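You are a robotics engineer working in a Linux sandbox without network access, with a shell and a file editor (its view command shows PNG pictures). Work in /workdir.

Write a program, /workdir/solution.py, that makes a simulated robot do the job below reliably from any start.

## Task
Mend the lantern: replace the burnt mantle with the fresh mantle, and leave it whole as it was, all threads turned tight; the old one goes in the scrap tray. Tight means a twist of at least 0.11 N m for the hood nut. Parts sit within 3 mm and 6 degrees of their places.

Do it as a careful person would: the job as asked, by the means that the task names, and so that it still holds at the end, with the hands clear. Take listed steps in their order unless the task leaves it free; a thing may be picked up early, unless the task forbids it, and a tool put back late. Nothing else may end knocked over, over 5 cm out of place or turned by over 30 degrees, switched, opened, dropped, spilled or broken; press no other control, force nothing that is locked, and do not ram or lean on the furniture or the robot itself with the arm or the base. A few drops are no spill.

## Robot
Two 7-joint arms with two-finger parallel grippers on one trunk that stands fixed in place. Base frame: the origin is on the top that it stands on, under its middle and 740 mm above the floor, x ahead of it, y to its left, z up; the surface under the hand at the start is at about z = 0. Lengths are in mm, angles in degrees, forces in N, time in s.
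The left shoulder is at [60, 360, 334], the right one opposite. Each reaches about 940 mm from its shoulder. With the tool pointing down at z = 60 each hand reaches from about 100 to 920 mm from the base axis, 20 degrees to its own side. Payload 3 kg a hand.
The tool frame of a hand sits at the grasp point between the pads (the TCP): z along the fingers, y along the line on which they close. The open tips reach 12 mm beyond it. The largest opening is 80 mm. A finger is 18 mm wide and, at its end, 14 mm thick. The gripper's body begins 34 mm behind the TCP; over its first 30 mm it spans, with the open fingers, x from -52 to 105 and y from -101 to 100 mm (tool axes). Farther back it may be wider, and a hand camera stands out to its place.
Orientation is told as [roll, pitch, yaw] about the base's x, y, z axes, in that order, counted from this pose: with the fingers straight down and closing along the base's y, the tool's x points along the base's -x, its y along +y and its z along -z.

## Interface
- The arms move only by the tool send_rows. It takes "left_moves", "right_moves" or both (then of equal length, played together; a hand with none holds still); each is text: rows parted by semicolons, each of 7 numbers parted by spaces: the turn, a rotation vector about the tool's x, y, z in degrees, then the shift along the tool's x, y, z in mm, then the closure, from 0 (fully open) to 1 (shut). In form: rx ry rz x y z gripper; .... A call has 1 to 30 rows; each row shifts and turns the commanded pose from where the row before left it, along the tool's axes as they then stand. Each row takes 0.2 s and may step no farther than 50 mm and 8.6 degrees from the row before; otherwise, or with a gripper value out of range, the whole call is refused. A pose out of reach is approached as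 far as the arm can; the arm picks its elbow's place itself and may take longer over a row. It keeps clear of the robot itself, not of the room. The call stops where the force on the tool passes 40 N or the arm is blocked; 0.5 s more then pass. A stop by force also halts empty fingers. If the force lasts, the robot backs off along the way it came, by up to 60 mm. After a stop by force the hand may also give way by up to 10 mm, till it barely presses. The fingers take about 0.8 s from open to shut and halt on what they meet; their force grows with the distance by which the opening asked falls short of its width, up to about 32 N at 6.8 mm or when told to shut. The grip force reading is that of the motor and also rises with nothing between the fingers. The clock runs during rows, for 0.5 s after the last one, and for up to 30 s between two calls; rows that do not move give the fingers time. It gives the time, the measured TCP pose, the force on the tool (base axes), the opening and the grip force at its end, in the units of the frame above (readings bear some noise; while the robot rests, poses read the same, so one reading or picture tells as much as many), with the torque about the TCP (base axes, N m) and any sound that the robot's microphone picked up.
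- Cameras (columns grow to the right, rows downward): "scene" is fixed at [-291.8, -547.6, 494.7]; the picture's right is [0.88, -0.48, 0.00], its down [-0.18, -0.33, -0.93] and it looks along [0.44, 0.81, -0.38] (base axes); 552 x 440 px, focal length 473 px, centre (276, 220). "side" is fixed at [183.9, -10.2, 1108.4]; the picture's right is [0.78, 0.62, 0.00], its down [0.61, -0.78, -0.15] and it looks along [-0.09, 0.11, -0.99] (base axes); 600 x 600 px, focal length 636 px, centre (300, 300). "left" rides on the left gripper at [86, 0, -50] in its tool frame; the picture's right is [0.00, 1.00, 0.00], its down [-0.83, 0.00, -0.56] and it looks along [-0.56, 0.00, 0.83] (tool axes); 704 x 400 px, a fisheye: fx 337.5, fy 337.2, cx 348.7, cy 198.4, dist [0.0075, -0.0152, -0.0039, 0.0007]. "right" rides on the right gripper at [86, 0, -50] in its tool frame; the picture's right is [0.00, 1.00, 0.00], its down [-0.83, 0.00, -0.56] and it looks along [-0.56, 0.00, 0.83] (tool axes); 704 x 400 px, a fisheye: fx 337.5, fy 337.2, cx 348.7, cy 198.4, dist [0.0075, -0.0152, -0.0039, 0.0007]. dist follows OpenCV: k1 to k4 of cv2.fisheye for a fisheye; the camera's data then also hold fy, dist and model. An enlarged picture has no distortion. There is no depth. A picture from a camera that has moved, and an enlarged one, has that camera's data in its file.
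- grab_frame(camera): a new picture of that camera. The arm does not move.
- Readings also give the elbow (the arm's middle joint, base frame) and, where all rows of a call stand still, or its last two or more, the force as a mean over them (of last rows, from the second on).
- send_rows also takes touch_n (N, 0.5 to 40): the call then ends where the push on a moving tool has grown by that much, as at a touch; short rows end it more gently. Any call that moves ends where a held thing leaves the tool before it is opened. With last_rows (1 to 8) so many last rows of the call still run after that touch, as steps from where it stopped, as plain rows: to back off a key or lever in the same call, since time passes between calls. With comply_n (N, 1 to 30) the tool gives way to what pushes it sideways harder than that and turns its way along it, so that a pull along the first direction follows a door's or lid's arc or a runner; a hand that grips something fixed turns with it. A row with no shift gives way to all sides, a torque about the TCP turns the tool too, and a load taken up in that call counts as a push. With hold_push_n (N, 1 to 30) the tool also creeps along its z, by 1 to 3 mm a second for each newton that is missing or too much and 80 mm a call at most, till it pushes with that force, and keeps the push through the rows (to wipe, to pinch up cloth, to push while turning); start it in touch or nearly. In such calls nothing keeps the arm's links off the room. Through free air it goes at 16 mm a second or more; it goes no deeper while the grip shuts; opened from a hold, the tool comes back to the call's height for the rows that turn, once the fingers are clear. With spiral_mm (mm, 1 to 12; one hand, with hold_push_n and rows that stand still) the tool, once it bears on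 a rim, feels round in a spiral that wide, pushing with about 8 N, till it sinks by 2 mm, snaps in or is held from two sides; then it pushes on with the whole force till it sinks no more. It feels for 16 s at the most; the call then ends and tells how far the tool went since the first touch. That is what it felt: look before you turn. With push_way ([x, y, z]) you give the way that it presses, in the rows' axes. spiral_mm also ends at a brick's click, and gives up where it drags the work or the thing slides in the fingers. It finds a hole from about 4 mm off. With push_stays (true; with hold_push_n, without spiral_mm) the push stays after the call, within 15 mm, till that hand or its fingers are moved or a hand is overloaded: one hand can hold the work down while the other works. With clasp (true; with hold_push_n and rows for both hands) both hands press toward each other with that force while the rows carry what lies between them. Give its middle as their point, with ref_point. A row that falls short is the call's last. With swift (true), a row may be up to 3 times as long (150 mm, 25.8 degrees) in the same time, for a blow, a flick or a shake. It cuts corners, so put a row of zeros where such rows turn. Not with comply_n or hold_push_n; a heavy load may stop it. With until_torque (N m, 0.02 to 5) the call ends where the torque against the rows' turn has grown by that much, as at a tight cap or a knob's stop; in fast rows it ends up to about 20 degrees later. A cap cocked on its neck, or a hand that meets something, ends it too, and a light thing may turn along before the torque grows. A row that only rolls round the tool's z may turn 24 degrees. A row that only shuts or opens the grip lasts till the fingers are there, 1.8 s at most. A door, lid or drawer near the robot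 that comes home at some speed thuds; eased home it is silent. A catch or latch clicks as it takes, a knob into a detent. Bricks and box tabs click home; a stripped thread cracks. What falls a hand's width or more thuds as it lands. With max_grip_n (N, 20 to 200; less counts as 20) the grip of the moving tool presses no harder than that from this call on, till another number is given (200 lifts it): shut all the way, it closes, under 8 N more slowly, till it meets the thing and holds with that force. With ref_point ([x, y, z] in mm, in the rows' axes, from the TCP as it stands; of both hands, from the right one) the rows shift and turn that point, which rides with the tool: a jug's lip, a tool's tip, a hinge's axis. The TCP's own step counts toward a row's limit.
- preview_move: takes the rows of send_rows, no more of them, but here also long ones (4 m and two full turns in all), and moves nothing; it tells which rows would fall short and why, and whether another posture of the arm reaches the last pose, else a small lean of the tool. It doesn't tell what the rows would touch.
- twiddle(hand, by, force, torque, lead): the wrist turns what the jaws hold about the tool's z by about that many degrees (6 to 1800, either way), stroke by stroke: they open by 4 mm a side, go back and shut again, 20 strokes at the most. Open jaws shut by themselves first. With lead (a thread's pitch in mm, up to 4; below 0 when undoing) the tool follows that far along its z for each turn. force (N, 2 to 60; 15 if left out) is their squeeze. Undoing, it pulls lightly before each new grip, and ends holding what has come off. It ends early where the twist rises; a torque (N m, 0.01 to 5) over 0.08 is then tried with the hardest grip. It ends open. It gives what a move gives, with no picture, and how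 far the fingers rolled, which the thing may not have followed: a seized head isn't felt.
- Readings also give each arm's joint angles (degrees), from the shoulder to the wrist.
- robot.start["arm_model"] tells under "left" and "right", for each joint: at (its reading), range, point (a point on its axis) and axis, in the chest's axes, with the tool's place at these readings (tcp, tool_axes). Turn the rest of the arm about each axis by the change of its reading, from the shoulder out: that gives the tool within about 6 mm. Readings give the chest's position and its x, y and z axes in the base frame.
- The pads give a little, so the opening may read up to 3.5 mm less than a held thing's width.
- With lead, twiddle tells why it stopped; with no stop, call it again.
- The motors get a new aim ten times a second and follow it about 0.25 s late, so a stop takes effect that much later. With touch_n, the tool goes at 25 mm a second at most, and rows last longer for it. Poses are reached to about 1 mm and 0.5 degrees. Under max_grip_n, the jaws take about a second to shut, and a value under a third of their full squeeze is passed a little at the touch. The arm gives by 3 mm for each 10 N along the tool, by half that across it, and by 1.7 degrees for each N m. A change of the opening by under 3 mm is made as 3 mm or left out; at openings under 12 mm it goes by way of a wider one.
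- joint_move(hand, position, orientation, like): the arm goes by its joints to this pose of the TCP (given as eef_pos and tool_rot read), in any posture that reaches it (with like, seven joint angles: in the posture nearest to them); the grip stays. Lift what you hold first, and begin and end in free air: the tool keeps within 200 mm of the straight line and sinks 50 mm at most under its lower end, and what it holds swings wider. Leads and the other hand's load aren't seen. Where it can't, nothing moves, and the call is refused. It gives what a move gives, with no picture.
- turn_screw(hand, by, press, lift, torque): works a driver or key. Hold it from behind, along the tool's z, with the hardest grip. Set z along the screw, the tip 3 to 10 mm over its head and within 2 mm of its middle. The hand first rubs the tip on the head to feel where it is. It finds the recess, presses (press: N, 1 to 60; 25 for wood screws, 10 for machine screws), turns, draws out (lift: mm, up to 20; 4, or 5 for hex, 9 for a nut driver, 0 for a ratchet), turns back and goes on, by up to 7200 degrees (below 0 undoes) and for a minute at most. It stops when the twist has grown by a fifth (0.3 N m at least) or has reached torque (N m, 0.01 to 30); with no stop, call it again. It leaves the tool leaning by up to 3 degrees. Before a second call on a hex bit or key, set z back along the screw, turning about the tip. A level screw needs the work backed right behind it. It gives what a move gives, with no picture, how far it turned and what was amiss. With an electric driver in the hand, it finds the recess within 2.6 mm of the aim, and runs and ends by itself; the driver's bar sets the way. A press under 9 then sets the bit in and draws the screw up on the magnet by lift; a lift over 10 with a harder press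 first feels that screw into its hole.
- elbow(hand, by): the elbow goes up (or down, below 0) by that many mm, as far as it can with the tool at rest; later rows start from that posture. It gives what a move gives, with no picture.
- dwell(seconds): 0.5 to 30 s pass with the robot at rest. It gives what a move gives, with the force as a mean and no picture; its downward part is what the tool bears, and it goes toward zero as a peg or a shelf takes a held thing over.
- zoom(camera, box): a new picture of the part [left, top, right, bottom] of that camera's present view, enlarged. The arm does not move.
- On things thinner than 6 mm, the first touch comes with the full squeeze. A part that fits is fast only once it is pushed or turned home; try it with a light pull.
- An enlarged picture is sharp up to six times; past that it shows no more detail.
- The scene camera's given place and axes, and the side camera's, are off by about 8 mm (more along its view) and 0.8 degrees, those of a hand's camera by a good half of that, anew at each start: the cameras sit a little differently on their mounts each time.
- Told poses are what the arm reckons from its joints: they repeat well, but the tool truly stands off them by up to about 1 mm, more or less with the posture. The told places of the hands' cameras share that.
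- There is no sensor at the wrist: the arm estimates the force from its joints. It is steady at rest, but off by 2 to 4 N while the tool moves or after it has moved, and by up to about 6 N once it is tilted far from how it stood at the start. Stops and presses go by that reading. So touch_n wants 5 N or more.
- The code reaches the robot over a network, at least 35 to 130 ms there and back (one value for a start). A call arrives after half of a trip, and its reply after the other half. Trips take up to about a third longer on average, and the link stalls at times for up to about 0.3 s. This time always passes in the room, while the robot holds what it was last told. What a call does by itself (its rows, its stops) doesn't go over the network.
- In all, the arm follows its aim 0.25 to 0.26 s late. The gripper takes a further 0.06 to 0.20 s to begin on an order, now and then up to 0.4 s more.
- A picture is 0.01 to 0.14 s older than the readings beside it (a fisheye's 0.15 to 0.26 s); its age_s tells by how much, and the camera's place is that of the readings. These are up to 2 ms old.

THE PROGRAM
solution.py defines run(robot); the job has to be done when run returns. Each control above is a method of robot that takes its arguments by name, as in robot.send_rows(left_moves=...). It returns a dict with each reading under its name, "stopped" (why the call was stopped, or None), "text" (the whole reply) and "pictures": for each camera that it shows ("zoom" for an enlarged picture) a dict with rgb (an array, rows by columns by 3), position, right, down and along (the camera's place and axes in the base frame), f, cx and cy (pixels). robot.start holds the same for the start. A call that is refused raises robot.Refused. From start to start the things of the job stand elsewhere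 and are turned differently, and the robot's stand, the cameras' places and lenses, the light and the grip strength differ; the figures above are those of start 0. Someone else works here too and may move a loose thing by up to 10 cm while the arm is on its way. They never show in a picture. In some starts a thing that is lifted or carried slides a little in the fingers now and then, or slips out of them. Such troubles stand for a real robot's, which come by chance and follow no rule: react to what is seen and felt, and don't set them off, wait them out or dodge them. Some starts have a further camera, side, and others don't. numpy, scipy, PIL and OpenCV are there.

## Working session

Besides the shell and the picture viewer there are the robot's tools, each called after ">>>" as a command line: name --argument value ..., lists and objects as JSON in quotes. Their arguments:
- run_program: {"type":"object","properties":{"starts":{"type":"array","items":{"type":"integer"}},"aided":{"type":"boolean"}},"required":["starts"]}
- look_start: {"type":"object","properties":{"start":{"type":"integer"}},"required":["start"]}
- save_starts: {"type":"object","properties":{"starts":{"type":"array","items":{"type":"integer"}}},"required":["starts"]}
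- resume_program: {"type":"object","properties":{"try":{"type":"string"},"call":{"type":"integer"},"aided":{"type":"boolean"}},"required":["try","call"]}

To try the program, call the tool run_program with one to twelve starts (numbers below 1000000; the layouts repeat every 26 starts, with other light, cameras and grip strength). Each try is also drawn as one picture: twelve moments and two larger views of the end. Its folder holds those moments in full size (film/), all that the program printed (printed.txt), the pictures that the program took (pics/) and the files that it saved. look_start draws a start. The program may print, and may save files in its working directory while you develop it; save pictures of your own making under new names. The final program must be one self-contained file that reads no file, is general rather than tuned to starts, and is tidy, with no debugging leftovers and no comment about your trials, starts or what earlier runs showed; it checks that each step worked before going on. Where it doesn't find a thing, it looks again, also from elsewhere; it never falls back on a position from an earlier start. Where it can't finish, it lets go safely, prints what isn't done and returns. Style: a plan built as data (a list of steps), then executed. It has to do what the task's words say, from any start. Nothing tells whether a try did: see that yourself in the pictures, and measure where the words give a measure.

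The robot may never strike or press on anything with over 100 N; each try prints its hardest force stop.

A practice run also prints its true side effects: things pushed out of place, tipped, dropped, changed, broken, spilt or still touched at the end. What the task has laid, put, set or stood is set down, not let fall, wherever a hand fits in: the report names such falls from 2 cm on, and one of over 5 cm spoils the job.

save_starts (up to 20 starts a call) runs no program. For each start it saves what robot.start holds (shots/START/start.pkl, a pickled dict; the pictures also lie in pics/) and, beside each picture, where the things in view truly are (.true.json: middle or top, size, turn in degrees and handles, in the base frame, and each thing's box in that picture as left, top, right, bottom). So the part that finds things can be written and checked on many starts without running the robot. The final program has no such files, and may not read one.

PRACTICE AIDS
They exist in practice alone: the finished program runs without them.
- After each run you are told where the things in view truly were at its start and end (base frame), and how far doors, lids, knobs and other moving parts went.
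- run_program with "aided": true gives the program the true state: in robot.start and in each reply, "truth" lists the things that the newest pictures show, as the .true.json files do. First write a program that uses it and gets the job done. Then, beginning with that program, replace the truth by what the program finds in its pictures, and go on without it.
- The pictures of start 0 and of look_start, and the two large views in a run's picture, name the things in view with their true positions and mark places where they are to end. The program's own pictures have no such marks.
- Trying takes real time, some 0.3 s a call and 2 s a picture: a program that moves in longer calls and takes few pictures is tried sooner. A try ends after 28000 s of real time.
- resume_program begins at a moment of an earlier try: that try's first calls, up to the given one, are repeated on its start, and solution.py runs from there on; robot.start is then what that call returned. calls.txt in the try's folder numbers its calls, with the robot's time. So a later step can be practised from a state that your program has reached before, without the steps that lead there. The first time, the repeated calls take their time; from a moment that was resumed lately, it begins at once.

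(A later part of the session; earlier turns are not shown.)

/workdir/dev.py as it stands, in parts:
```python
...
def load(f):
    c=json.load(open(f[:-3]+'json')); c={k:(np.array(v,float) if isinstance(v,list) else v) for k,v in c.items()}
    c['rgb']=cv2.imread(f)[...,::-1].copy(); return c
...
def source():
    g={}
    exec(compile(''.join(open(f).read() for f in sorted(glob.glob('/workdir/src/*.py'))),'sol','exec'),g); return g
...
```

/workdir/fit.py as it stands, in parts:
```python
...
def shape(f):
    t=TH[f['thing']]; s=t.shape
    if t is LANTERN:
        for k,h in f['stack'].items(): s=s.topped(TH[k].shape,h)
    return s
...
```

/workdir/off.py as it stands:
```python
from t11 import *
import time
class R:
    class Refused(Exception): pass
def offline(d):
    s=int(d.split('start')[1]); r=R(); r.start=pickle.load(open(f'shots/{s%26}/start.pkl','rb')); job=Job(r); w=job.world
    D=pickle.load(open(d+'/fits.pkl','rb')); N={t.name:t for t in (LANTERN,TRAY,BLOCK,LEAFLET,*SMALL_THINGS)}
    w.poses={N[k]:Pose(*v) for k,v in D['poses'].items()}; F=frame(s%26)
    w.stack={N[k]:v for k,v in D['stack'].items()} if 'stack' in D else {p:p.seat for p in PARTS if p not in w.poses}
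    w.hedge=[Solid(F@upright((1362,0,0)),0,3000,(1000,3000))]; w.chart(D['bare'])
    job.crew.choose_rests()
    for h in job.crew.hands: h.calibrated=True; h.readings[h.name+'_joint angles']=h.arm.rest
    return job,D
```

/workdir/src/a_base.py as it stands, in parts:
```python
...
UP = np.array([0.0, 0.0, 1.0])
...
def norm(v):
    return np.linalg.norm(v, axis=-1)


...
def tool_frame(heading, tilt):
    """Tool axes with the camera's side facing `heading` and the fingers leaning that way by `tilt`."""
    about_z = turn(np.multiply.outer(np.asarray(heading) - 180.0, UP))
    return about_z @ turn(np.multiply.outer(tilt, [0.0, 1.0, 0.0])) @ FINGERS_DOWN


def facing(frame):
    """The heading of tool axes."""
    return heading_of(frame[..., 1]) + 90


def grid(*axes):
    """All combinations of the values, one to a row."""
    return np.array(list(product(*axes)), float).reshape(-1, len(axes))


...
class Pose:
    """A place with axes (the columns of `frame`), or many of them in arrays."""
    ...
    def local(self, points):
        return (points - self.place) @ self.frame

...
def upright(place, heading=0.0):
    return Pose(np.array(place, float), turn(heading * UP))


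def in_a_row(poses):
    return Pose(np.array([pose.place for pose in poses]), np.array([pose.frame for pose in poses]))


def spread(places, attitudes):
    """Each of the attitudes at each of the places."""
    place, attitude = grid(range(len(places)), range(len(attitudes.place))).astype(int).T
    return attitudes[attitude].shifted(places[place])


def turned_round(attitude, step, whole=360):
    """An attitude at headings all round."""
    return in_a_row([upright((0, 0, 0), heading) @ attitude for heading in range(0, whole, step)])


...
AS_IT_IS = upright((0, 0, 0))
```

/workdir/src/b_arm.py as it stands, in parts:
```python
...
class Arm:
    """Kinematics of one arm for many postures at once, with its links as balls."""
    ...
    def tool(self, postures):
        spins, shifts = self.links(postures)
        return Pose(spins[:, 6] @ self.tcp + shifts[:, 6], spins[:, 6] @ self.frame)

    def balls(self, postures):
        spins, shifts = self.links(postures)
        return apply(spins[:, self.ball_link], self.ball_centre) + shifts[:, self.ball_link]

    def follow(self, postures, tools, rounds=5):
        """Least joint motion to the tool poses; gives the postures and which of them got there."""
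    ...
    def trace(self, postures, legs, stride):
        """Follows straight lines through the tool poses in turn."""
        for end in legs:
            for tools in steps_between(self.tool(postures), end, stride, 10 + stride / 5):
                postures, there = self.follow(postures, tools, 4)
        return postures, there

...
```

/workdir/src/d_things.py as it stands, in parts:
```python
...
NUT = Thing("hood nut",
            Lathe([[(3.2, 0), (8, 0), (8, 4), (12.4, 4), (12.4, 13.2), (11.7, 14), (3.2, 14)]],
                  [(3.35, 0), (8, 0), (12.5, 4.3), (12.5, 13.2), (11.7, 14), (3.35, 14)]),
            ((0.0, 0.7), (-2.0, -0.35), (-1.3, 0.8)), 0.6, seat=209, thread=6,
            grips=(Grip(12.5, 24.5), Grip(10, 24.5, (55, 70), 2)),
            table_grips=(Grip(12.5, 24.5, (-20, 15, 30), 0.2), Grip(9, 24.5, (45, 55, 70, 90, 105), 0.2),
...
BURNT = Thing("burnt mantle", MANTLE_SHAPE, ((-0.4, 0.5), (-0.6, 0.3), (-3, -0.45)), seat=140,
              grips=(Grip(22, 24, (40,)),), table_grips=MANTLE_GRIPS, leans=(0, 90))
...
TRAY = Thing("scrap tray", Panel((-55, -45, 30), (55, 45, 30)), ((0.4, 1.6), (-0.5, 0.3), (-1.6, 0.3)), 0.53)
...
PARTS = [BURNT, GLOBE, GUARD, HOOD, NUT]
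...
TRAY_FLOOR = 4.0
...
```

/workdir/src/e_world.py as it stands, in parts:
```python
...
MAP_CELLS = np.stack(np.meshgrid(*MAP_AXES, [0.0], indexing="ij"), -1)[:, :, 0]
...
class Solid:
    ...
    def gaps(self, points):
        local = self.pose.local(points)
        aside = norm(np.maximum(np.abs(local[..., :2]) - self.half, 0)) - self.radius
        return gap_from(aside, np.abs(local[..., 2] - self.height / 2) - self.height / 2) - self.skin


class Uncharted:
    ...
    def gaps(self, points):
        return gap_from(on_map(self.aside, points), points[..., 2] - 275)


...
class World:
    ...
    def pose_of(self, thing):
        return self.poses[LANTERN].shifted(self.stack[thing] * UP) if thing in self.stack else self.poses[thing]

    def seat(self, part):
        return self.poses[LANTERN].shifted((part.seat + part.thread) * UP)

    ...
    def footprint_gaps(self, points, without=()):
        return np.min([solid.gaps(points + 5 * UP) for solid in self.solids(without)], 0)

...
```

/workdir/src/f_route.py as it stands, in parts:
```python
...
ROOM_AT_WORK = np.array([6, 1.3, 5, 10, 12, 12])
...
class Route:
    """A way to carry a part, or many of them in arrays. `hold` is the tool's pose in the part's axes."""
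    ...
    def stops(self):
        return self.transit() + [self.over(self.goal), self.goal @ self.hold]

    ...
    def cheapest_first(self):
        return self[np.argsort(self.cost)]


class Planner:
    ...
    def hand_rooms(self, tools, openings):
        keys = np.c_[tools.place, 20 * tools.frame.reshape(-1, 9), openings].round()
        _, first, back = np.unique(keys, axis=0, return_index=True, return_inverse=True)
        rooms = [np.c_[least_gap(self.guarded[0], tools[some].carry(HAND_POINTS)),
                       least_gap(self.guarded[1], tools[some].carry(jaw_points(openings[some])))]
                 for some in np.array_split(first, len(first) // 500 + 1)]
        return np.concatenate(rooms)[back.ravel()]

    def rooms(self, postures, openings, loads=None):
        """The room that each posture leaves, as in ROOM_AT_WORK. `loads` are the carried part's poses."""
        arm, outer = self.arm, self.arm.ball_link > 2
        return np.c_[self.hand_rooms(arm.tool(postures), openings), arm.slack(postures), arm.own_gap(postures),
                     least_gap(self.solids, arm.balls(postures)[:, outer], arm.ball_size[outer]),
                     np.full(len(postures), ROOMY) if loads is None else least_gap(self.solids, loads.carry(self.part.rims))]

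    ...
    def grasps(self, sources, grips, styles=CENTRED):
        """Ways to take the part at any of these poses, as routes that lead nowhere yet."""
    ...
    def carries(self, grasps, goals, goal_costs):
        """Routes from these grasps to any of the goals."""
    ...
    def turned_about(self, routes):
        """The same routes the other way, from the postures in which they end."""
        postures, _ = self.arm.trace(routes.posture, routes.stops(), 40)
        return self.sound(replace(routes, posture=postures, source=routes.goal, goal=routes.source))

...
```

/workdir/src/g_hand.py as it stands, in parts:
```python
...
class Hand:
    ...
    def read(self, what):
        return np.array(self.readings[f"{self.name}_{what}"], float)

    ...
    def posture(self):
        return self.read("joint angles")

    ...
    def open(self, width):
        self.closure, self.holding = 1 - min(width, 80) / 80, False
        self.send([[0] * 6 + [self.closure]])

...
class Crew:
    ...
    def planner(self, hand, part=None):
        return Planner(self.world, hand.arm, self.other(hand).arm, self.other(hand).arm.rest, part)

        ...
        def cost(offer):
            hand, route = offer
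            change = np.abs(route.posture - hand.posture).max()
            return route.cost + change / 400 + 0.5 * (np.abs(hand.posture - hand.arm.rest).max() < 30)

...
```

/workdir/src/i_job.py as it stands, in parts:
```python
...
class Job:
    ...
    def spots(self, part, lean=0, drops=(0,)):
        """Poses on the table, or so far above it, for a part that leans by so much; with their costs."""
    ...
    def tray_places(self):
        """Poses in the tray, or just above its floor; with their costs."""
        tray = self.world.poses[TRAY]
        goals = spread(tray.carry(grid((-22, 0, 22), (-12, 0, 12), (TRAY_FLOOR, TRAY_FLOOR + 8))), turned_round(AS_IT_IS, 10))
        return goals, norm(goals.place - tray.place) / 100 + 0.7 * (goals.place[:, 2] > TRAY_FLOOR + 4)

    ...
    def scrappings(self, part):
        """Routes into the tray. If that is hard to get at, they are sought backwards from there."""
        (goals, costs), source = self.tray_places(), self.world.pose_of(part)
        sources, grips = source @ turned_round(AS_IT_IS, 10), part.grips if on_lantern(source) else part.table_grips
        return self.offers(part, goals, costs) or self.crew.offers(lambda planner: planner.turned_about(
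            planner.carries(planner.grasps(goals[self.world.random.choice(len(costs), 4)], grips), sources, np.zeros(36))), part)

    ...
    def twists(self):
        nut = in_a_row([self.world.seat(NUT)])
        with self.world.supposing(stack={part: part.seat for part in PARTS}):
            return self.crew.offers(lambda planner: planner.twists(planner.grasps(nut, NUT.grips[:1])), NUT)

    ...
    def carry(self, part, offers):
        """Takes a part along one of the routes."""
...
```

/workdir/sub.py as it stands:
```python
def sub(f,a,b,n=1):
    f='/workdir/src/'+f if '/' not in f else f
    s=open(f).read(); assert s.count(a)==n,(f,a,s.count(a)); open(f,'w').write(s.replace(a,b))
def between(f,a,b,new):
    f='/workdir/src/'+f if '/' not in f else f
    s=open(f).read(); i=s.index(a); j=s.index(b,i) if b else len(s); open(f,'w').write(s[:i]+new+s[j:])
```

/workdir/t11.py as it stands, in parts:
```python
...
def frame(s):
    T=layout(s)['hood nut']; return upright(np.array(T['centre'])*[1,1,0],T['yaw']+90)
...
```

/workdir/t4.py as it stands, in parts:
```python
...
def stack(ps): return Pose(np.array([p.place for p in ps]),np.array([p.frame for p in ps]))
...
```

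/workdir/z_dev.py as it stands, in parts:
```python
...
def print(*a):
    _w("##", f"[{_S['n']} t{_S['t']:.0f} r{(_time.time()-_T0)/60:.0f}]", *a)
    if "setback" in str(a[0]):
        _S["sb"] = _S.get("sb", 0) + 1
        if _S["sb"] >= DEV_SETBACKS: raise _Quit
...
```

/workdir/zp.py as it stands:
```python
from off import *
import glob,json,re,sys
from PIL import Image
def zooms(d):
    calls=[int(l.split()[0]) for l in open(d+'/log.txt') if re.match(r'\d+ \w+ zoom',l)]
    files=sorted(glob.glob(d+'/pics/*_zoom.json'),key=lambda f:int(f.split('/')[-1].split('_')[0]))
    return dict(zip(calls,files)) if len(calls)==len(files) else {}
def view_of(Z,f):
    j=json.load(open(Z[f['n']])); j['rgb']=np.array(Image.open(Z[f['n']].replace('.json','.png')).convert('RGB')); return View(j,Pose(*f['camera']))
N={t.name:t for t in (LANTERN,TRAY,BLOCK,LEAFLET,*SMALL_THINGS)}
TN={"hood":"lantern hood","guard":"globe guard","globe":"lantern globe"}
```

```bash
cd /workdir && cat > t49.py <<'E'
from zp import *
st=pickle.load(open('shots/4/start.pkl','rb')); a=Arm(st,'right'); F=frame(4)
for q,w in (((4,20,57,126,-25,45,8),'B'),((5,20,57,121,-23,50,6),'B'),((7,23,57,113,-23,57,5),'B'),((11,21,53,112,-20,56,3),'B'),((20,24,44,106,-19,58,2),'B'),((-2,24,64,125,-31,47,12),'model'),((-9,8,72,127,-10,51,-2),''),((23,30,42,97,-22,62,2),''),((32,54,29,94,-36,42,9),'')):
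    B=F.local(a.balls(np.array([q],float))[0]); print(w,q[:3],[(int(l),int(b[0]+s),int(b[1]),int(b[2])) for l,b,s in zip(a.ball_link,B,a.ball_size) if 1<l<4])
E
python3 t49.py; ls runs/038_start4/film
```

```text
B (4, 20, 57) [(2, 343, -383, 437), (2, 361, -363, 512), (2, 379, -342, 586), (3, 409, -241, 601), (3, 316, -265, 629)]
B (5, 20, 57) [(2, 343, -383, 437), (2, 360, -362, 512), (2, 377, -341, 586), (3, 406, -239, 601), (3, 314, -265, 629)]
B (7, 23, 57) [(2, 345, -378, 435), (2, 364, -353, 508), (2, 383, -329, 581), (3, 409, -226, 590), (3, 318, -253, 623)]
B (11, 21, 53) [(2, 340, -379, 437), (2, 356, -355, 510), (2, 372, -332, 584), (3, 397, -228, 596), (3, 305, -257, 625)]
B (20, 24, 44) [(2, 337, -371, 434), (2, 351, -342, 507), (2, 364, -313, 579), (3, 388, -208, 584), (3, 296, -235, 612)]
model (-2, 24, 64) [(2, 351, -381, 434), (2, 375, -359, 507), (2, 398, -337, 579), (3, 429, -235, 589), (3, 339, -259, 626)]
 (-9, 8, 72) [(2, 331, -403, 443), (2, 340, -396, 521), (2, 349, -390, 599), (3, 373, -292, 636), (3, 279, -323, 649)]
 (23, 30, 42) [(2, 339, -360, 429), (2, 354, -324, 498), (2, 369, -287, 566), (3, 390, -182, 560), (3, 299, -208, 593)]
 (32, 54, 29) [(2, 338, -324, 398), (2, 353, -262, 445), (2, 367, -200, 491), (3, 390, -108, 441), (3, 299, -116, 480)]
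00_0s.png
01_27s.png
02_72s.png
03_97s.png
04_124s.png
05_154s.png
06_245s.png
07_303s.png
08_375s.png
09_465s.png
10_638s.png
11_739s.png
```

```bash
cd /workdir && cat > t49.py <<'E'
from zp import *
job,D=offline('runs/038_start4'); w=job.world; h=job.crew.hands[1]; a=h.arm; F=frame(4)
w.poses={k:v for k,v in w.poses.items() if k not in PARTS}; w.stack={p:p.seat for p in PARTS}; w.stack[NUT]=215
P=job.crew.planner(h,NUT)
for q0 in ((9,-27,57,150,31,50,-27),(19,-24,48,150,28,48,-24),(30,-22,38,150,22,46,-20),(0,-31,64,150,35,53,-30)):
    q=np.array([q0],float); T=a.tool(np.array([[9,-27,57,150,31,50,-27.]])); q,_=a.follow(q,T,20); print(q.round(),F.local(a.balls(q)[0,8]).round())
    for pl in ((229,9,257),(272,58,257),(329,117,195),(370,165,140),(410,210,85),(410,210,15)):
        q,_=a.trace(q,[Pose(np.array([pl],float),T.frame)],25); print('   ',q[0].round(),P.rooms(q,np.array([40.]))[0].round(),F.local(a.balls(q)[0,8]).round())
E
python3 t49.py; sed -n '365,374p' runs/038_start4/log.txt | cut -c1-200
```

```text
[[  9. -27.  57. 150.  31.  50. -27.]] [ 184. -441.  655.]
    [ 11. -31.  54. 149.  31.  55. -27.] [ 60.  25.  25. 122.  52.  60.] [ 179. -461.  651.]
    [ -2. -17.  64. 139.  21.  51. -21.] [ 60.  51.  35. 139.  60.  60.] [ 210. -385.  660.]
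    [ -1.  23.  63. 126. -27.  47.  10.] [ 39.  60.  48. 150. -60.  60.] [ 365. -238.  593.]
    [ 13.  38.  50. 112. -37.  48.  14.] [ 60.  60.  61. 159. -60.  60.] [ 372. -172.  529.]
    [ 22.  50.  43.  97. -42.  50.  13.] [ 50.  60.  49. 165. -57.  60.] [ 359. -125.  462.]
    [ 25.  58.  38.  94. -46.  46.  15.] [ 15.   2.  41. 165. -53.  60.] [ 355. -109.  422.]
[[ 17. -23.  49. 151.  25.  48. -22.]] [ 212. -432.  661.]
    [ 18. -27.  47. 149.  26.  52. -23.] [ 60.  25.  25. 121.  60.  60.] [ 207. -453.  658.]
    [  9. -13.  54. 139.  15.  50. -17.] [ 60.  51.  35. 139.  60.  60.] [ 237. -377.  662.]
    [  8.  18.  53. 126. -19.  45.   5.] [ 39.  60.  48. 150. -35.  60.] [ 337. -246.  608.]
    [ 19.  34.  43. 113. -31.  46.  10.] [ 60.  60.  61. 159. -50.  60.] [ 352. -176.  544.]
    [ 26.  47.  37.  97. -35.  48.  10.] [ 50.  60.  52. 164. -41.  60.] [ 343. -127.  477.]
    [ 29.  55.  33.  94. -39.  43.  12.] [ 15.   2.  44. 165. -37.  60.] [ 339. -109.  437.]
[[ 27. -20.  39. 151.  18.  46. -17.]] [ 240. -423.  664.]
    [ 28. -23.  38. 150.  19.  50. -18.] [ 60.  25.  24. 120.  60.  60.] [ 236. -443.  662.]
    [ 22. -10.  41. 139.  10.  49. -13.] [ 60.  51.  35. 138.  45.  60.] [ 257. -371.  662.]
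    [ 21.  14.  40. 127. -12.  43.  -0.] [ 39.  60.  47. 150. -11.  60.] [ 313. -252.  618.]
    [ 27.  30.  34. 113. -23.  43.   5.] [ 60.  60.  61. 158. -25.  60.] [ 327. -181.  559.]
    [ 33.  44.  29.  98. -27.  45.   5.] [ 50.  60.  55. 164. -20.  60.] [ 322. -130.  493.]
    [ 35.  52.  25.  95. -30.  40.   7.] [ 15.   2.  47. 165. -16.  60.] [ 318. -110.  453.]
[[  3. -32.  63. 149.  37.  53. -31.]] [ 155. -450.  646.]
    [  5. -35.  59. 148.  37.  58. -31.] [ 60.  25.  26. 123.  36.  60.] [ 151. -469.  642.]
    [ -9. -23.  71. 138.  28.  54. -27.] [ 60.  51.  36. 139.  60.  60.] [ 177. -395.  654.]
    [-58. -23. 117. 125.  29.  48. -28.] [ 39.  60.  47. 150.  60.  60.] [ 166. -291.  628.]
    [-74. -38. 130. 112.  39.  49. -35.] [ 60.  60.  34. 159.  37.  60.] [ 125. -229.  575.]
    [-85. -51. 137.  96.  44.  51. -35.] [ 50.  60.  27. 165.  30.  60.] [ 117. -173.  514.]
    [-88. -58. 141.  93.  48.  47. -37.] [ 15.   2.  23. 165.  28.  60.] [ 111. -151.  474.]
300 right send_ t465 r9  (230.0,8.8,297.0) h290 t0 F (-0.4,-0.8,0.7) M (0.02,-0.14,-0.07) w41.0 q (40,-24,24,147,12,56,-54) 
301 right zoom [233, 42, 446, 255]
   fit 301 lantern foot (229.5,9.4,0.2) ax (0.00,0.00,1.00) yaw0 moved (-0.6,-0.7,0.2) score 0.31 
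302 right zoom [273, 117, 404, 248]
   fit 302 hood nut foot (229.3,8.8,215.0) ax (0.00,0.00,1.00) yaw0 moved (-0.2,-0.6,0.8) score 0.60 ERR (-1.7,1.8,0.0) tilt0
## [302 t465 r16] take off the nut
303 right joint t475 r1  (229.0,9.3,296.1) h250 t0 F (-0.4,-1.0,0.7) M (0.16,-0.12,0.09) w41.0 q (12,-35,51,146,30,62,-28) 
304 right send_ t475 r1  (229.0,9.4,296.1) h250 t0 F (-0.3,-1.1,0.6) M (0.17,-0.11,0.09) w41.0 q (12,-35,51,146,30,62,-29) 
305 right preview_move every row is in reach
   route right of 8 cost 4.01 src (229,9,215) goal (410,210,0) open 40 h250 t0 lift 70.0
```

```bash
cd /workdir && grep -n 'route\|^##' runs/038_start12/log.txt | cut -c1-170 | sed -n '24,70p'; grep '## world' runs/038_start12/log.txt
```

```text
153:## [103 t177 r5] clear the way for the fresh mantle
154:## [103 t177 r5] unscrew the nut
160:   route right of 12 cost 0.70 src (141,1,215) goal (141,1,215) open 40 h350 t0 lift 0.0
341:## [278 t418 r12] take off the nut
346:   route right of 12 cost 3.18 src (141,3,215) goal (320,90,0) open 40 h40 t0 lift 70.0
365:## [296 t451 r13] take off the hood
371:   route right of 12 cost 2.79 src (142,3,187) goal (350,-30,0) open 50 h320 t0 lift 70.0
390:## [315 t487 r14] take off the guard
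397:   route right of 12 cost 2.61 src (142,3,129) goal (290,-150,0) open 76 h240 t40 lift 70.0
415:## [335 t523 r15] take off the globe
421:   route right of 12 cost 3.20 src (142,4,129) goal (290,30,0) open 64 h250 t42 lift 70.0
439:## [354 t557 r16] put the burnt mantle in the scrap tray
440:## [354 t557 r23]   setback: there is no room to work in
442:## [355 t591 r28]   setback: there is no room to work in
444:## [356 t626 r32]   setback: there is no room to work in
450:   route right of 1 cost 3.62 src (142,3,140) goal (260,150,0) open 40 h240 t40 lift 70.0
468:## [375 t718 r40]   setback: there is no room to work in
470:## [376 t752 r46]   setback: there is no room to work in
472:## [377 t787 r52]   setback: there is no room to work in
473:## world {'lantern': '(141.8,3.7,-0.0)', 'leaflet': '(454.0,201.7,1.6)', 'mantle block': '(130.8,198.1,0.0)', 'scrap tray': '(20.7,-197.7,0.1)', 'fresh mantle': '(153
## world {'lantern': '(141.8,3.7,-0.0)', 'leaflet': '(454.0,201.7,1.6)', 'mantle block': '(130.8,198.1,0.0)', 'scrap tray': '(20.7,-197.7,0.1)', 'fresh mantle': '(153.5,253.3,-0.9)', 'hood nut': '(320.4,91.3,0.2)', 'hood': '(349.6,-29.3,-0.1)', 'guard': '(290.3,-150.6,-0.4)', 'globe': '(289.9,29.8,-0.6)', 'burnt mantle': '(259.6,150.0,-2.2)'} {} cpu 1887
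```

View /workdir/runs/038_start12/film.png

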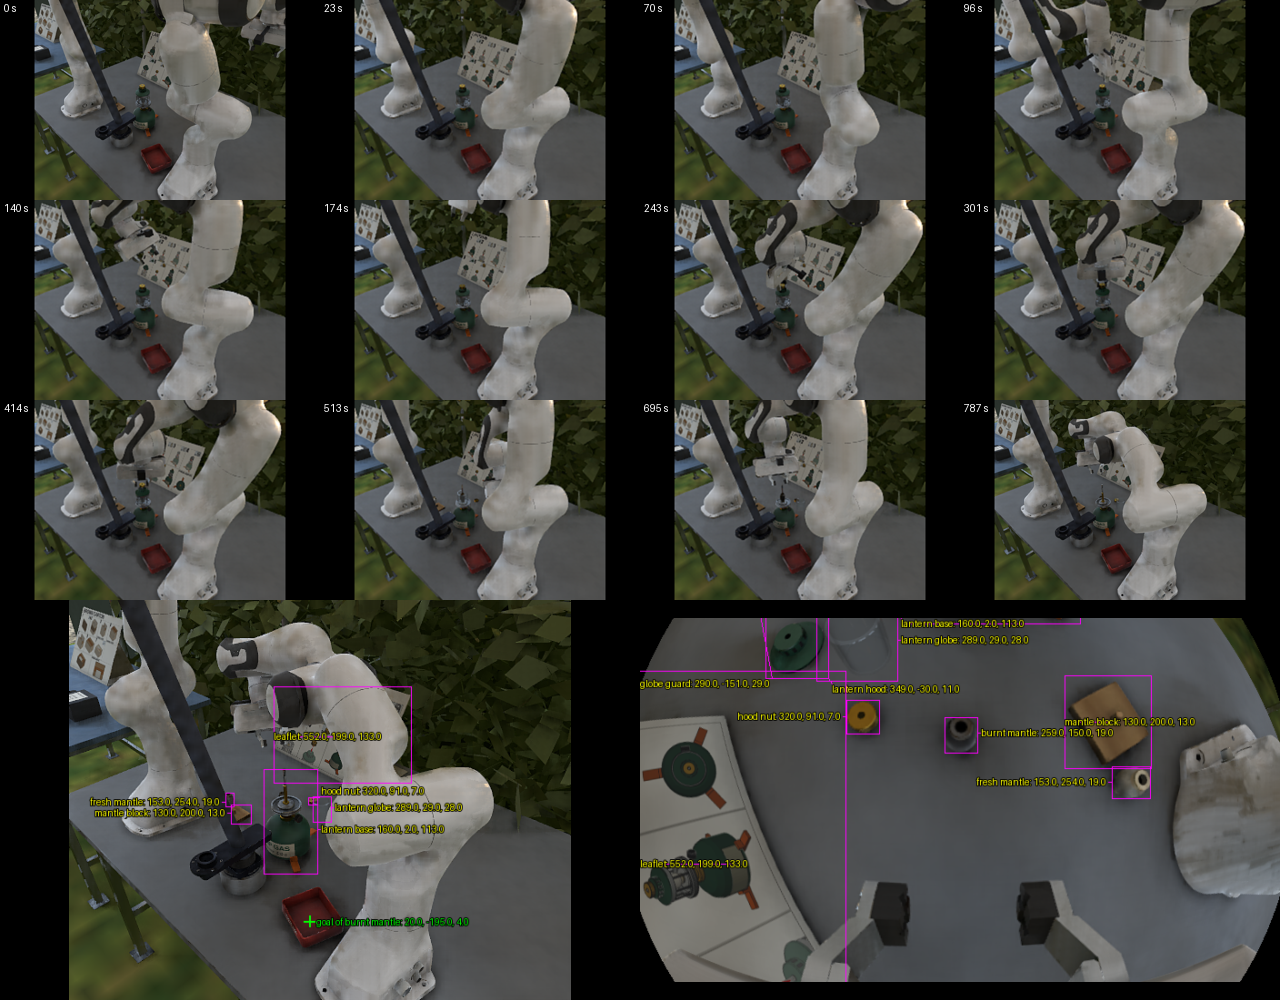

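```bash
cd /workdir && cat > t50.py <<'E'
from zp import *
job,D=offline('runs/038_start12'); w=job.world
print('uncharted cells',(w.uncharted.aside==0).sum(),'at tray',w.uncharted.gaps(w.poses[TRAY].place), 'stored',(D['aside']==0).sum())
img=np.dstack([w.bare*200,(w.uncharted.aside==0)*255,(w.footprint_gaps(MAP_CELLS)<0)*255]).astype(np.uint8); Image.fromarray(img[::-1,::-1]).resize((903,603),0).save('v/m.png')
w.poses.pop(BURNT); w.stack={BURNT:140}
VERB=[0]
_p=Route.passing
def passing(self,rooms):
    out=_p(self,rooms)
    if VERB[0]: print('%d->%d'%(len(self.cost),len(out.cost)),(rooms>ROOM_AT_WORK[:rooms.shape[1]]).sum(0).tolist(),end='; ')
    return out
Route.passing=passing
def best(of): return ' '.join('%s%.1f'%(n[0],min(r.cost for h,r in of if h.name==n)) for n in('left','right') if any(h.name==n for h,r in of)) or '--'
for k in range(2):
    t=time.time(); print([best(job.scrappings(BURNT)) for _ in range(4)],time.time()-t)
    w.uncharted.aside[:]=999
E
OMP_NUM_THREADS=1 python3 t50.py
```

```text
uncharted cells 8812 at tray 305.6550343115585 stored 8794
['--', '--', '--', '--'] 11.31548523902893
['--', '--', '--', '--'] 10.915122270584106
```

View /workdir/v/m.png

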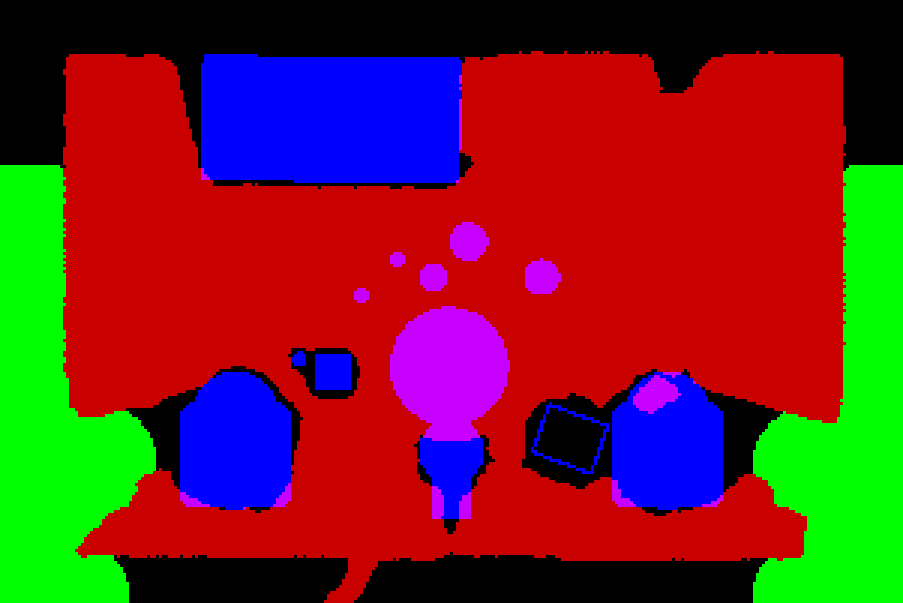

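```bash
cd /workdir && cat > t51.py <<'E'
exec(open('t50.py').read().split('for k in range(2)')[0])
VERB[0]=1
goals,costs=job.tray_places(); src=w.pose_of(BURNT); sources=src@turned_round(AS_IT_IS,10)
for h in job.crew.hands:
    P=job.crew.planner(h,BURNT)
    for grips in (BURNT.grips,BURNT.table_grips):
        print('\n',h.name,len(grips)); g=P.grasps(goals[w.random.choice(len(costs),4)],grips)
        T=g.source@g.hold; print('\n   grasps',sorted({(int(facing(f)%360),int(np.degrees(np.arccos(-f[2,2])))) for f in T.frame})[:40], g.cost.min(initial=99))
        if len(g.cost):
            print(g.cheapest_first().posture[:3].round()); c=P.carries(g,sources,np.zeros(36)); print('\n  back'); c=P.turned_about(c)
E
OMP_NUM_THREADS=1 python3 t51.py
```

```text
uncharted cells 8812 at tray 305.6550343115585 stored 8794

 left 1
288->30 [46, 128]; 692->15 [692, 692, 579, 692, 52, 692]; 15->0 [8, 15, 15, 15, 7, 15]; 
   grasps [] 99.0

 left 8
20736->2162 [3010, 13822]; 948->61 [948, 948, 878, 948, 75, 948]; 61->10 [50, 61, 52, 61, 17, 61]; 
   grasps [(59, 27), (65, 27), (70, 7), (100, 7), (140, 28), (150, 27), (235, 27), (240, 20), (245, 20)] 1.176593654816949
[[ -20.  -65.  117.  121.   84.   50.  -34.]
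 [  83.   41.   -1.  109. -134.  -18.  -80.]
 [  -8.  -74.  117.  123.   72.   34.   36.]]
40->15 [28, 40, 33, 40, 33, 40]; 525->0 [131, 0]; 0->0 [0, 0, 0, 0, 0, 0]; 0->0 [0, 0, 0, 0, 0, 0]; 
  back
0->0 [0, 0, 0, 0, 0, 0]; 
 right 1
288->2 [2, 92]; 113->39 [113, 113, 39, 113, 113, 113]; 39->39 [39, 39, 39, 39, 39, 39]; 
   grasps [(330, 39)] 2.7817906892468405
[[ 42. -59. 118. 166.  63.  61. -66.]
 [ 39. -54. 119. 167.  58.  56. -63.]
 [ 46. -67. 118. 165.  68.  69. -70.]]
156->2 [156, 156, 2, 144, 156, 156]; 70->58 [58, 70]; 6->0 [0, 0, 0, 0, 0, 0]; 0->0 [0, 0, 0, 0, 0, 0]; 
  back
0->0 [0, 0, 0, 0, 0, 0]; 
 right 8
20736->1752 [2560, 10913]; 228->71 [228, 228, 83, 203, 195, 228]; 71->13 [29, 68, 65, 67, 43, 68]; 
   grasps [(150, 34), (330, 41), (340, 55)] 2.444542672903977
[[120.  18.   7. 162. -35.  57.   2.]
 [127.  18.   1. 162. -33.  56.   0.]
 [130.  18.  -2. 162. -32.  55.  -1.]]
52->26 [50, 50, 28, 48, 50, 50]; 910->624 [624, 910]; 26->8 [20, 20, 8, 20, 20, 20]; 8->0 [8, 8, 0, 8, 8, 8]; 
  back
0->0 [0, 0, 0, 0, 0, 0]; 
```

```bash
cd /workdir && cat > t51.py <<'E'
exec(open('t50.py').read().split('for k in range(2)')[0])
VERB[0]=1
goals,costs=job.tray_places(); src=w.pose_of(BURNT)
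for h in job.crew.hands:
  for k in range(3):
    P=job.crew.planner(h,BURNT)
    print('\n',h.name); g=P.grasps(goals[w.random.choice(len(costs),4)],BURNT.table_grips)
    if len(g.cost):
        c=P.carries(g,*job.spots(BURNT)); print('\n  back',end=' '); c=P.turned_about(c)
        for r in c[:3]: T=r.goal@r.hold; print('\n     ',r.cost.round(1),r.source.place,r.goal.place.round(),r.lift,int(facing(T.frame)%360),int(np.degrees(np.arccos(-T.frame[2,2]))),r.posture.round(),end='')
E
OMP_NUM_THREADS=1 python3 t51.py
```

```text
uncharted cells 8812 at tray 305.6550343115585 stored 8794

 left
20736->2145 [3038, 12610]; 920->36 [920, 920, 831, 920, 55, 920]; 36->6 [24, 36, 31, 36, 12, 36]; 24->11 [17, 24, 24, 24, 17, 24]; 12000->3483 [3487, 11276]; 214->84 [195, 195, 192, 195, 84, 195]; 84->32 [81, 84, 84, 84, 83, 36]; 
  back 32->32 [32, 32, 32, 32, 32, 32]; 
      6.1 [-130. -180.    0.] [  21. -198.   12.] 70.0 100 7 [ -8. -63. 121. 117.  75.  46.   7.]
      6.1 [-130. -180.    0.] [  21. -198.   12.] 70.0 100 7 [-12. -59. 124. 118.  76.  42. -26.]
      6.1 [-130. -150.    0.] [  21. -198.   12.] 70.0 100 7 [ -4. -61. 120. 122.  77.  44.   6.]
 left
20736->2090 [2720, 12424]; 953->59 [953, 953, 881, 953, 71, 953]; 59->10 [45, 59, 50, 59, 16, 59]; 40->20 [28, 40, 40, 40, 31, 40]; 12000->4330 [4331, 11347]; 173->65 [168, 168, 165, 168, 66, 168]; 65->31 [64, 65, 65, 65, 65, 32]; 
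  back 31->31 [31, 31, 31, 31, 31, 31]; 
      5.4 [-130. -180.    0.] [  21. -198.   12.] 70.0 80 7 [ -3. -74. 113. 117.  88.  56. -17.]
      5.4 [-130. -180.    0.] [  21. -198.   12.] 70.0 80 7 [ -5. -71. 114. 118.  89.  56. -50.]
      5.5 [-130. -180.    0.] [  21. -198.   12.] 70.0 80 7 [ -2. -77. 111. 116.  85.  59.  16.]
 left
20736->822 [2204, 5293]; 935->68 [935, 935, 861, 935, 85, 935]; 68->16 [61, 68, 63, 68, 21, 68]; 64->29 [58, 64, 58, 64, 38, 64]; 12000->4389 [4389, 11408]; 227->64 [224, 224, 222, 224, 66, 224]; 64->31 [63, 64, 63, 64, 62, 33]; 
  back 31->31 [31, 31, 31, 31, 31, 31]; 
      5.2 [-130. -180.    0.] [  21. -198.   12.] 70.0 100 7 [ -8. -64. 120. 117.  77.  46.  -4.]
      5.3 [-130. -180.    0.] [  21. -198.   12.] 70.0 100 7 [-11. -60. 123. 118.  79.  43. -37.]
      5.3 [-130. -180.    0.] [  21. -198.   12.] 70.0 100 7 [ -6. -68. 117. 116.  76.  51.  29.]
 right
20736->630 [1522, 4808]; 174->10 [174, 174, 34, 143, 108, 174]; 10->1 [8, 10, 5, 10, 6, 10]; 4->0 [4, 4, 0, 4, 4, 4]; 0->0 [0, 0]; 0->0 [0, 0, 0, 0, 0, 0]; 0->0 [0, 0, 0, 0, 0, 0]; 
  back 0->0 [0, 0, 0, 0, 0, 0]; 
 right
20736->1622 [2268, 12157]; 205->21 [205, 205, 37, 180, 148, 205]; 21->5 [8, 17, 14, 17, 16, 17]; 20->0 [18, 18, 3, 15, 18, 18]; 0->0 [0, 0]; 0->0 [0, 0, 0, 0, 0, 0]; 0->0 [0, 0, 0, 0, 0, 0]; 
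  back 0->0 [0, 0, 0, 0, 0, 0]; 
 right
20736->1365 [2546, 9282]; 234->19 [234, 234, 78, 213, 149, 234]; 19->11 [15, 15, 12, 15, 14, 15]; 44->0 [44, 44, 0, 44, 44, 44]; 0->0 [0, 0]; 0->0 [0, 0, 0, 0, 0, 0]; 0->0 [0, 0, 0, 0, 0, 0]; 
  back 0->0 [0, 0, 0, 0, 0, 0]; 
```

```bash
cd /workdir && cat > e.py <<'E'
from sub import *
sub('i_job.py','''        goals = spread(tray.carry(grid((-22, 0, 22), (-12, 0, 12), (TRAY_FLOOR, TRAY_FLOOR + 8))), turned_round(AS_IT_IS, 10))
        return goals, norm(goals.place - tray.place) / 100 + 0.7 * (goals.place[:, 2] > TRAY_FLOOR + 4)''',
'''        places = np.r_[grid((-22, 0, 22), (-12, 0, 12), (0, 8)), grid((-30, 0, 30), (-20, 0, 20), [14])]
        goals = spread(tray.carry(places + TRAY_FLOOR * UP), turned_round(AS_IT_IS, 10))
        return goals, norm(goals.place - tray.place) / 100 + (goals.place[:, 2] - TRAY_FLOOR) / 10''')
E
python3 e.py; cat > t51.py <<'E'
exec(open('t50.py').read().split('for k in range(2)')[0])
goals,costs=job.tray_places(); src=w.pose_of(BURNT)
def show(of):
    if not of: print('--'); return
    h,r=of[0]; T=r.goal@r.hold; print(h.name,len(of),r.cost.round(1),w.poses[TRAY].local(r.goal.place).round(),r.lift,int(facing(T.frame)%360),int(np.degrees(np.arccos(-T.frame[2,2]))),r.posture.round())
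for k in range(6): show(job.scrappings(BURNT))
w.stack={}; 
for pl in ((260,150,0),(200,-120,0),(200,-200,0),(250,-260,0)):
    w.poses[BURNT]=upright(pl); print(pl)
    for k in range(3): show(job.scrappings(BURNT))
E
OMP_NUM_THREADS=1 python3 t51.py
```

```text
uncharted cells 8812 at tray 305.6550343115585 stored 8794
--
--
--
--
--
--
(260, 150, 0)
--
--
--
(200, -120, 0)
--
--
--
(200, -200, 0)
--
left 4 3.7 [22.  0.  4.] 70.0 70 0 [ 21.  59.  56. 114. -68.  49.  17.]
--
(250, -260, 0)
--
--
right 1 9.6 [30. 20. 18.] 30.0 60 6 [  56.   24.  -38.  156. -133.  -17.  -68.]
```

```bash
cd /workdir && cat > t51.py <<'E'
exec(open('t50.py').read().split('for k in range(2)')[0])
goals,costs=job.tray_places(); src=w.pose_of(BURNT); w.stack={}
sp,sc=job.spots(BURNT); keep=sp.place[:,0]>100; sp,sc=sp[keep],sc[keep]
for h in job.crew.hands:
  t=time.time(); n=0
  for k in range(25):
    P=job.crew.planner(h,BURNT)
    g=P.grasps(goals[w.random.choice(len(costs),4)],BURNT.table_grips)
    if len(g.cost):
        c=P.turned_about(P.carries(g,sp,sc))
        for r in c[:1]: n+=1; T=r.goal@r.hold; print('     ',r.cost.round(1),r.source.place,w.poses[TRAY].local(r.goal.place).round(),r.hold.place.round(),r.lift,int(facing(T.frame)%360),int(np.degrees(np.arccos(-T.frame[2,2]))),r.posture.round(),h.arm.trace(r.posture[None],[in_a_row([p]) for p in r.stops()],30)[0][0].round())
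  print(h.name,n,'of 25',time.time()-t)
E
OMP_NUM_THREADS=1 python3 t51.py
```

```text
uncharted cells 8812 at tray 305.6550343115585 stored 8794
      7.5 [ 170. -210.    0.] [ 22. -12.  12.] [ 0.  0. 37.] 70.0 109 0 [ 27.  54.  53. 114. -63.  47.   7.] [ 39.  45.  51. 123. -58.  40.  60.]
      8.5 [ 170. -240.    0.] [-22.  -0.   4.] [ 0.  2. 25.] 70.0 70 27 [  67.   47.    0.  102. -116.  -16.   87.] [  69.   43.   15.  111. -120.   -5.   89.]
      7.6 [ 170. -210.    0.] [22.  0. 12.] [-0.  0. 25.] 70.0 59 7 [ 20.  60.  56. 116. -72.  42.   0.] [ 30.  55.  58. 125. -76.  40.  20.]
      7.8 [ 200. -210.    0.] [22.  0. 12.] [ 0.  0. 25.] 70.0 80 0 [ 22.  59.  55. 112. -68.  50.  26.] [ 32.  56.  59. 122. -70.  49.  37.]
      6.9 [ 200. -240.    0.] [ -0. -20.  18.] [ 1.  1. 37.] 70.0 50 27 [ 68.  39.  15. 116.  78.   1. -99.] [  75.   31.   20.  126.   74.    7. -112.]
      6.4 [ 200. -240.    0.] [ -0. -20.  18.] [ 1. -1. 31.] 70.0 49 27 [  63.   42.    9.  105.   32.   43. -126.] [  70.   33.   26.  126.   71.    4. -111.]
      6.1 [ 200. -240.    0.] [ 30. -20.  18.] [ 2.  6. 34.] 70.0 39 27 [  70.   42.    1.  104.   39.   46. -130.] [  79.   27.   13.  131.   75.   16. -122.]
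      8.7 [ 260. -270.    0.] [30.  0. 18.] [ 0.  0. 31.] 70.0 59 0 [ 22.  72.  62.  94. -72.  63. -42.] [ 27.  59.  65. 124. -74.  54.  18.]
      5.1 [ 200. -240.    0.] [ 30. -20.  18.] [ 6. -1. 34.] 70.0 30 30 [  77.   38.    4.  114.   99.    7. -117.] [  79.   27.   10.  130.   71.   24. -129.]
      7.3 [ 200. -240.    0.] [ -0. -12.  12.] [-0. -2. 36.] 70.0 65 35 [  61.   42.   21.  105.  132.   -2. -155.] [  72.   35.   23.  118.  135.    3. -161.]
      4.8 [ 230. -270.    0.] [ 30. -20.  18.] [ 0.  2. 37.] 70.0 34 27 [  54.   45.   18.  102.   26.   36. -110.] [  57.   31.   34.  133.   51.   10. -110.]
      4.8 [ 200. -210.    0.] [ 30. -20.  18.] [ 0. -0. 37.] 70.0 54 7 [ 19.  57.  55. 116. -70.  41.  12.] [ 25.  53.  60. 126. -73.  41.  10.]
left 12 of 25 196.26340556144714
right 0 of 25 161.6523642539978
```

```bash
cd /workdir && cat > t52.py <<'E'
from zp import *
job,D=offline('runs/038_start8'); w=job.world
VERB=[1]
_p=Route.passing
def passing(self,rooms):
    out=_p(self,rooms)
    if VERB[0]: print('%d->%d'%(len(self.cost),len(out.cost)),(rooms>ROOM_AT_WORK[:rooms.shape[1]]).sum(0).tolist(),end='; ')
    return out
Route.passing=passing
def best(of): return ' '.join('%s%.1f'%(n[0],min(r.cost for h,r in of if h.name==n)) for n in('left','right') if any(h.name==n for h,r in of)) or '--'
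print([h.arm.rest.round() for h in job.crew.hands],[h.arm.tall.round() for h in job.crew.hands])
print(best(job.twists())); VERB[0]=0
P=job.crew.planner(job.crew.hands[0],NUT); H=np.arange(0,360,15); T=Pose(np.tile(w.seat(NUT).place+16.5*UP,(24,1)),tool_frame(H,0*H))
print(dict(zip(H.tolist(),P.hand_rooms(T,np.full(24,40.))[:,0].round().tolist())))
for s in (120,90,64): 
    job.twists.__func__.__globals__['STROKE']=s; print(s,[best(job.twists()) for _ in range(3)])
E
OMP_NUM_THREADS=1 python3 t52.py
```

```text
[array([-121.,  -12.,    0.,   48.,    0.,  150.,    0.]), array([-121.,  -12.,    0.,   48.,    0.,  150.,    0.])] [array([ 59., -12.,   0.,  48.,   0., 150.,   0.]), array([ 59., -12.,   0.,  48.,   0., 150.,   0.])]
72->24 [24, 72]; 1000->306 [1000, 1000, 963, 1000, 308, 1000]; 120->28 [113, 120, 120, 120, 30, 120]; 28->0 [0, 28, 28, 28, 28, 28]; 72->62 [62, 72]; 0->0 [0, 0, 0, 0, 0, 0]; 0->0 [0, 0, 0, 0, 0, 0]; 0->0 [0, 0, 0, 0, 0, 0]; --
{0: -1.0, 15: 9.0, 30: 26.0, 45: 39.0, 60: 43.0, 75: 46.0, 90: 40.0, 105: 20.0, 120: 4.0, 135: 0.0, 150: -2.0, 165: -1.0, 180: -1.0, 195: 9.0, 210: 6.0, 225: -4.0, 240: -11.0, 255: -9.0, 270: -9.0, 285: 8.0, 300: 4.0, 315: 0.0, 330: -2.0, 345: -1.0}
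120 ['--', '--', '--']
90 ['l1.1', 'l1.3', 'l1.2']
64 ['l0.9', 'l0.7', 'l0.7']
```

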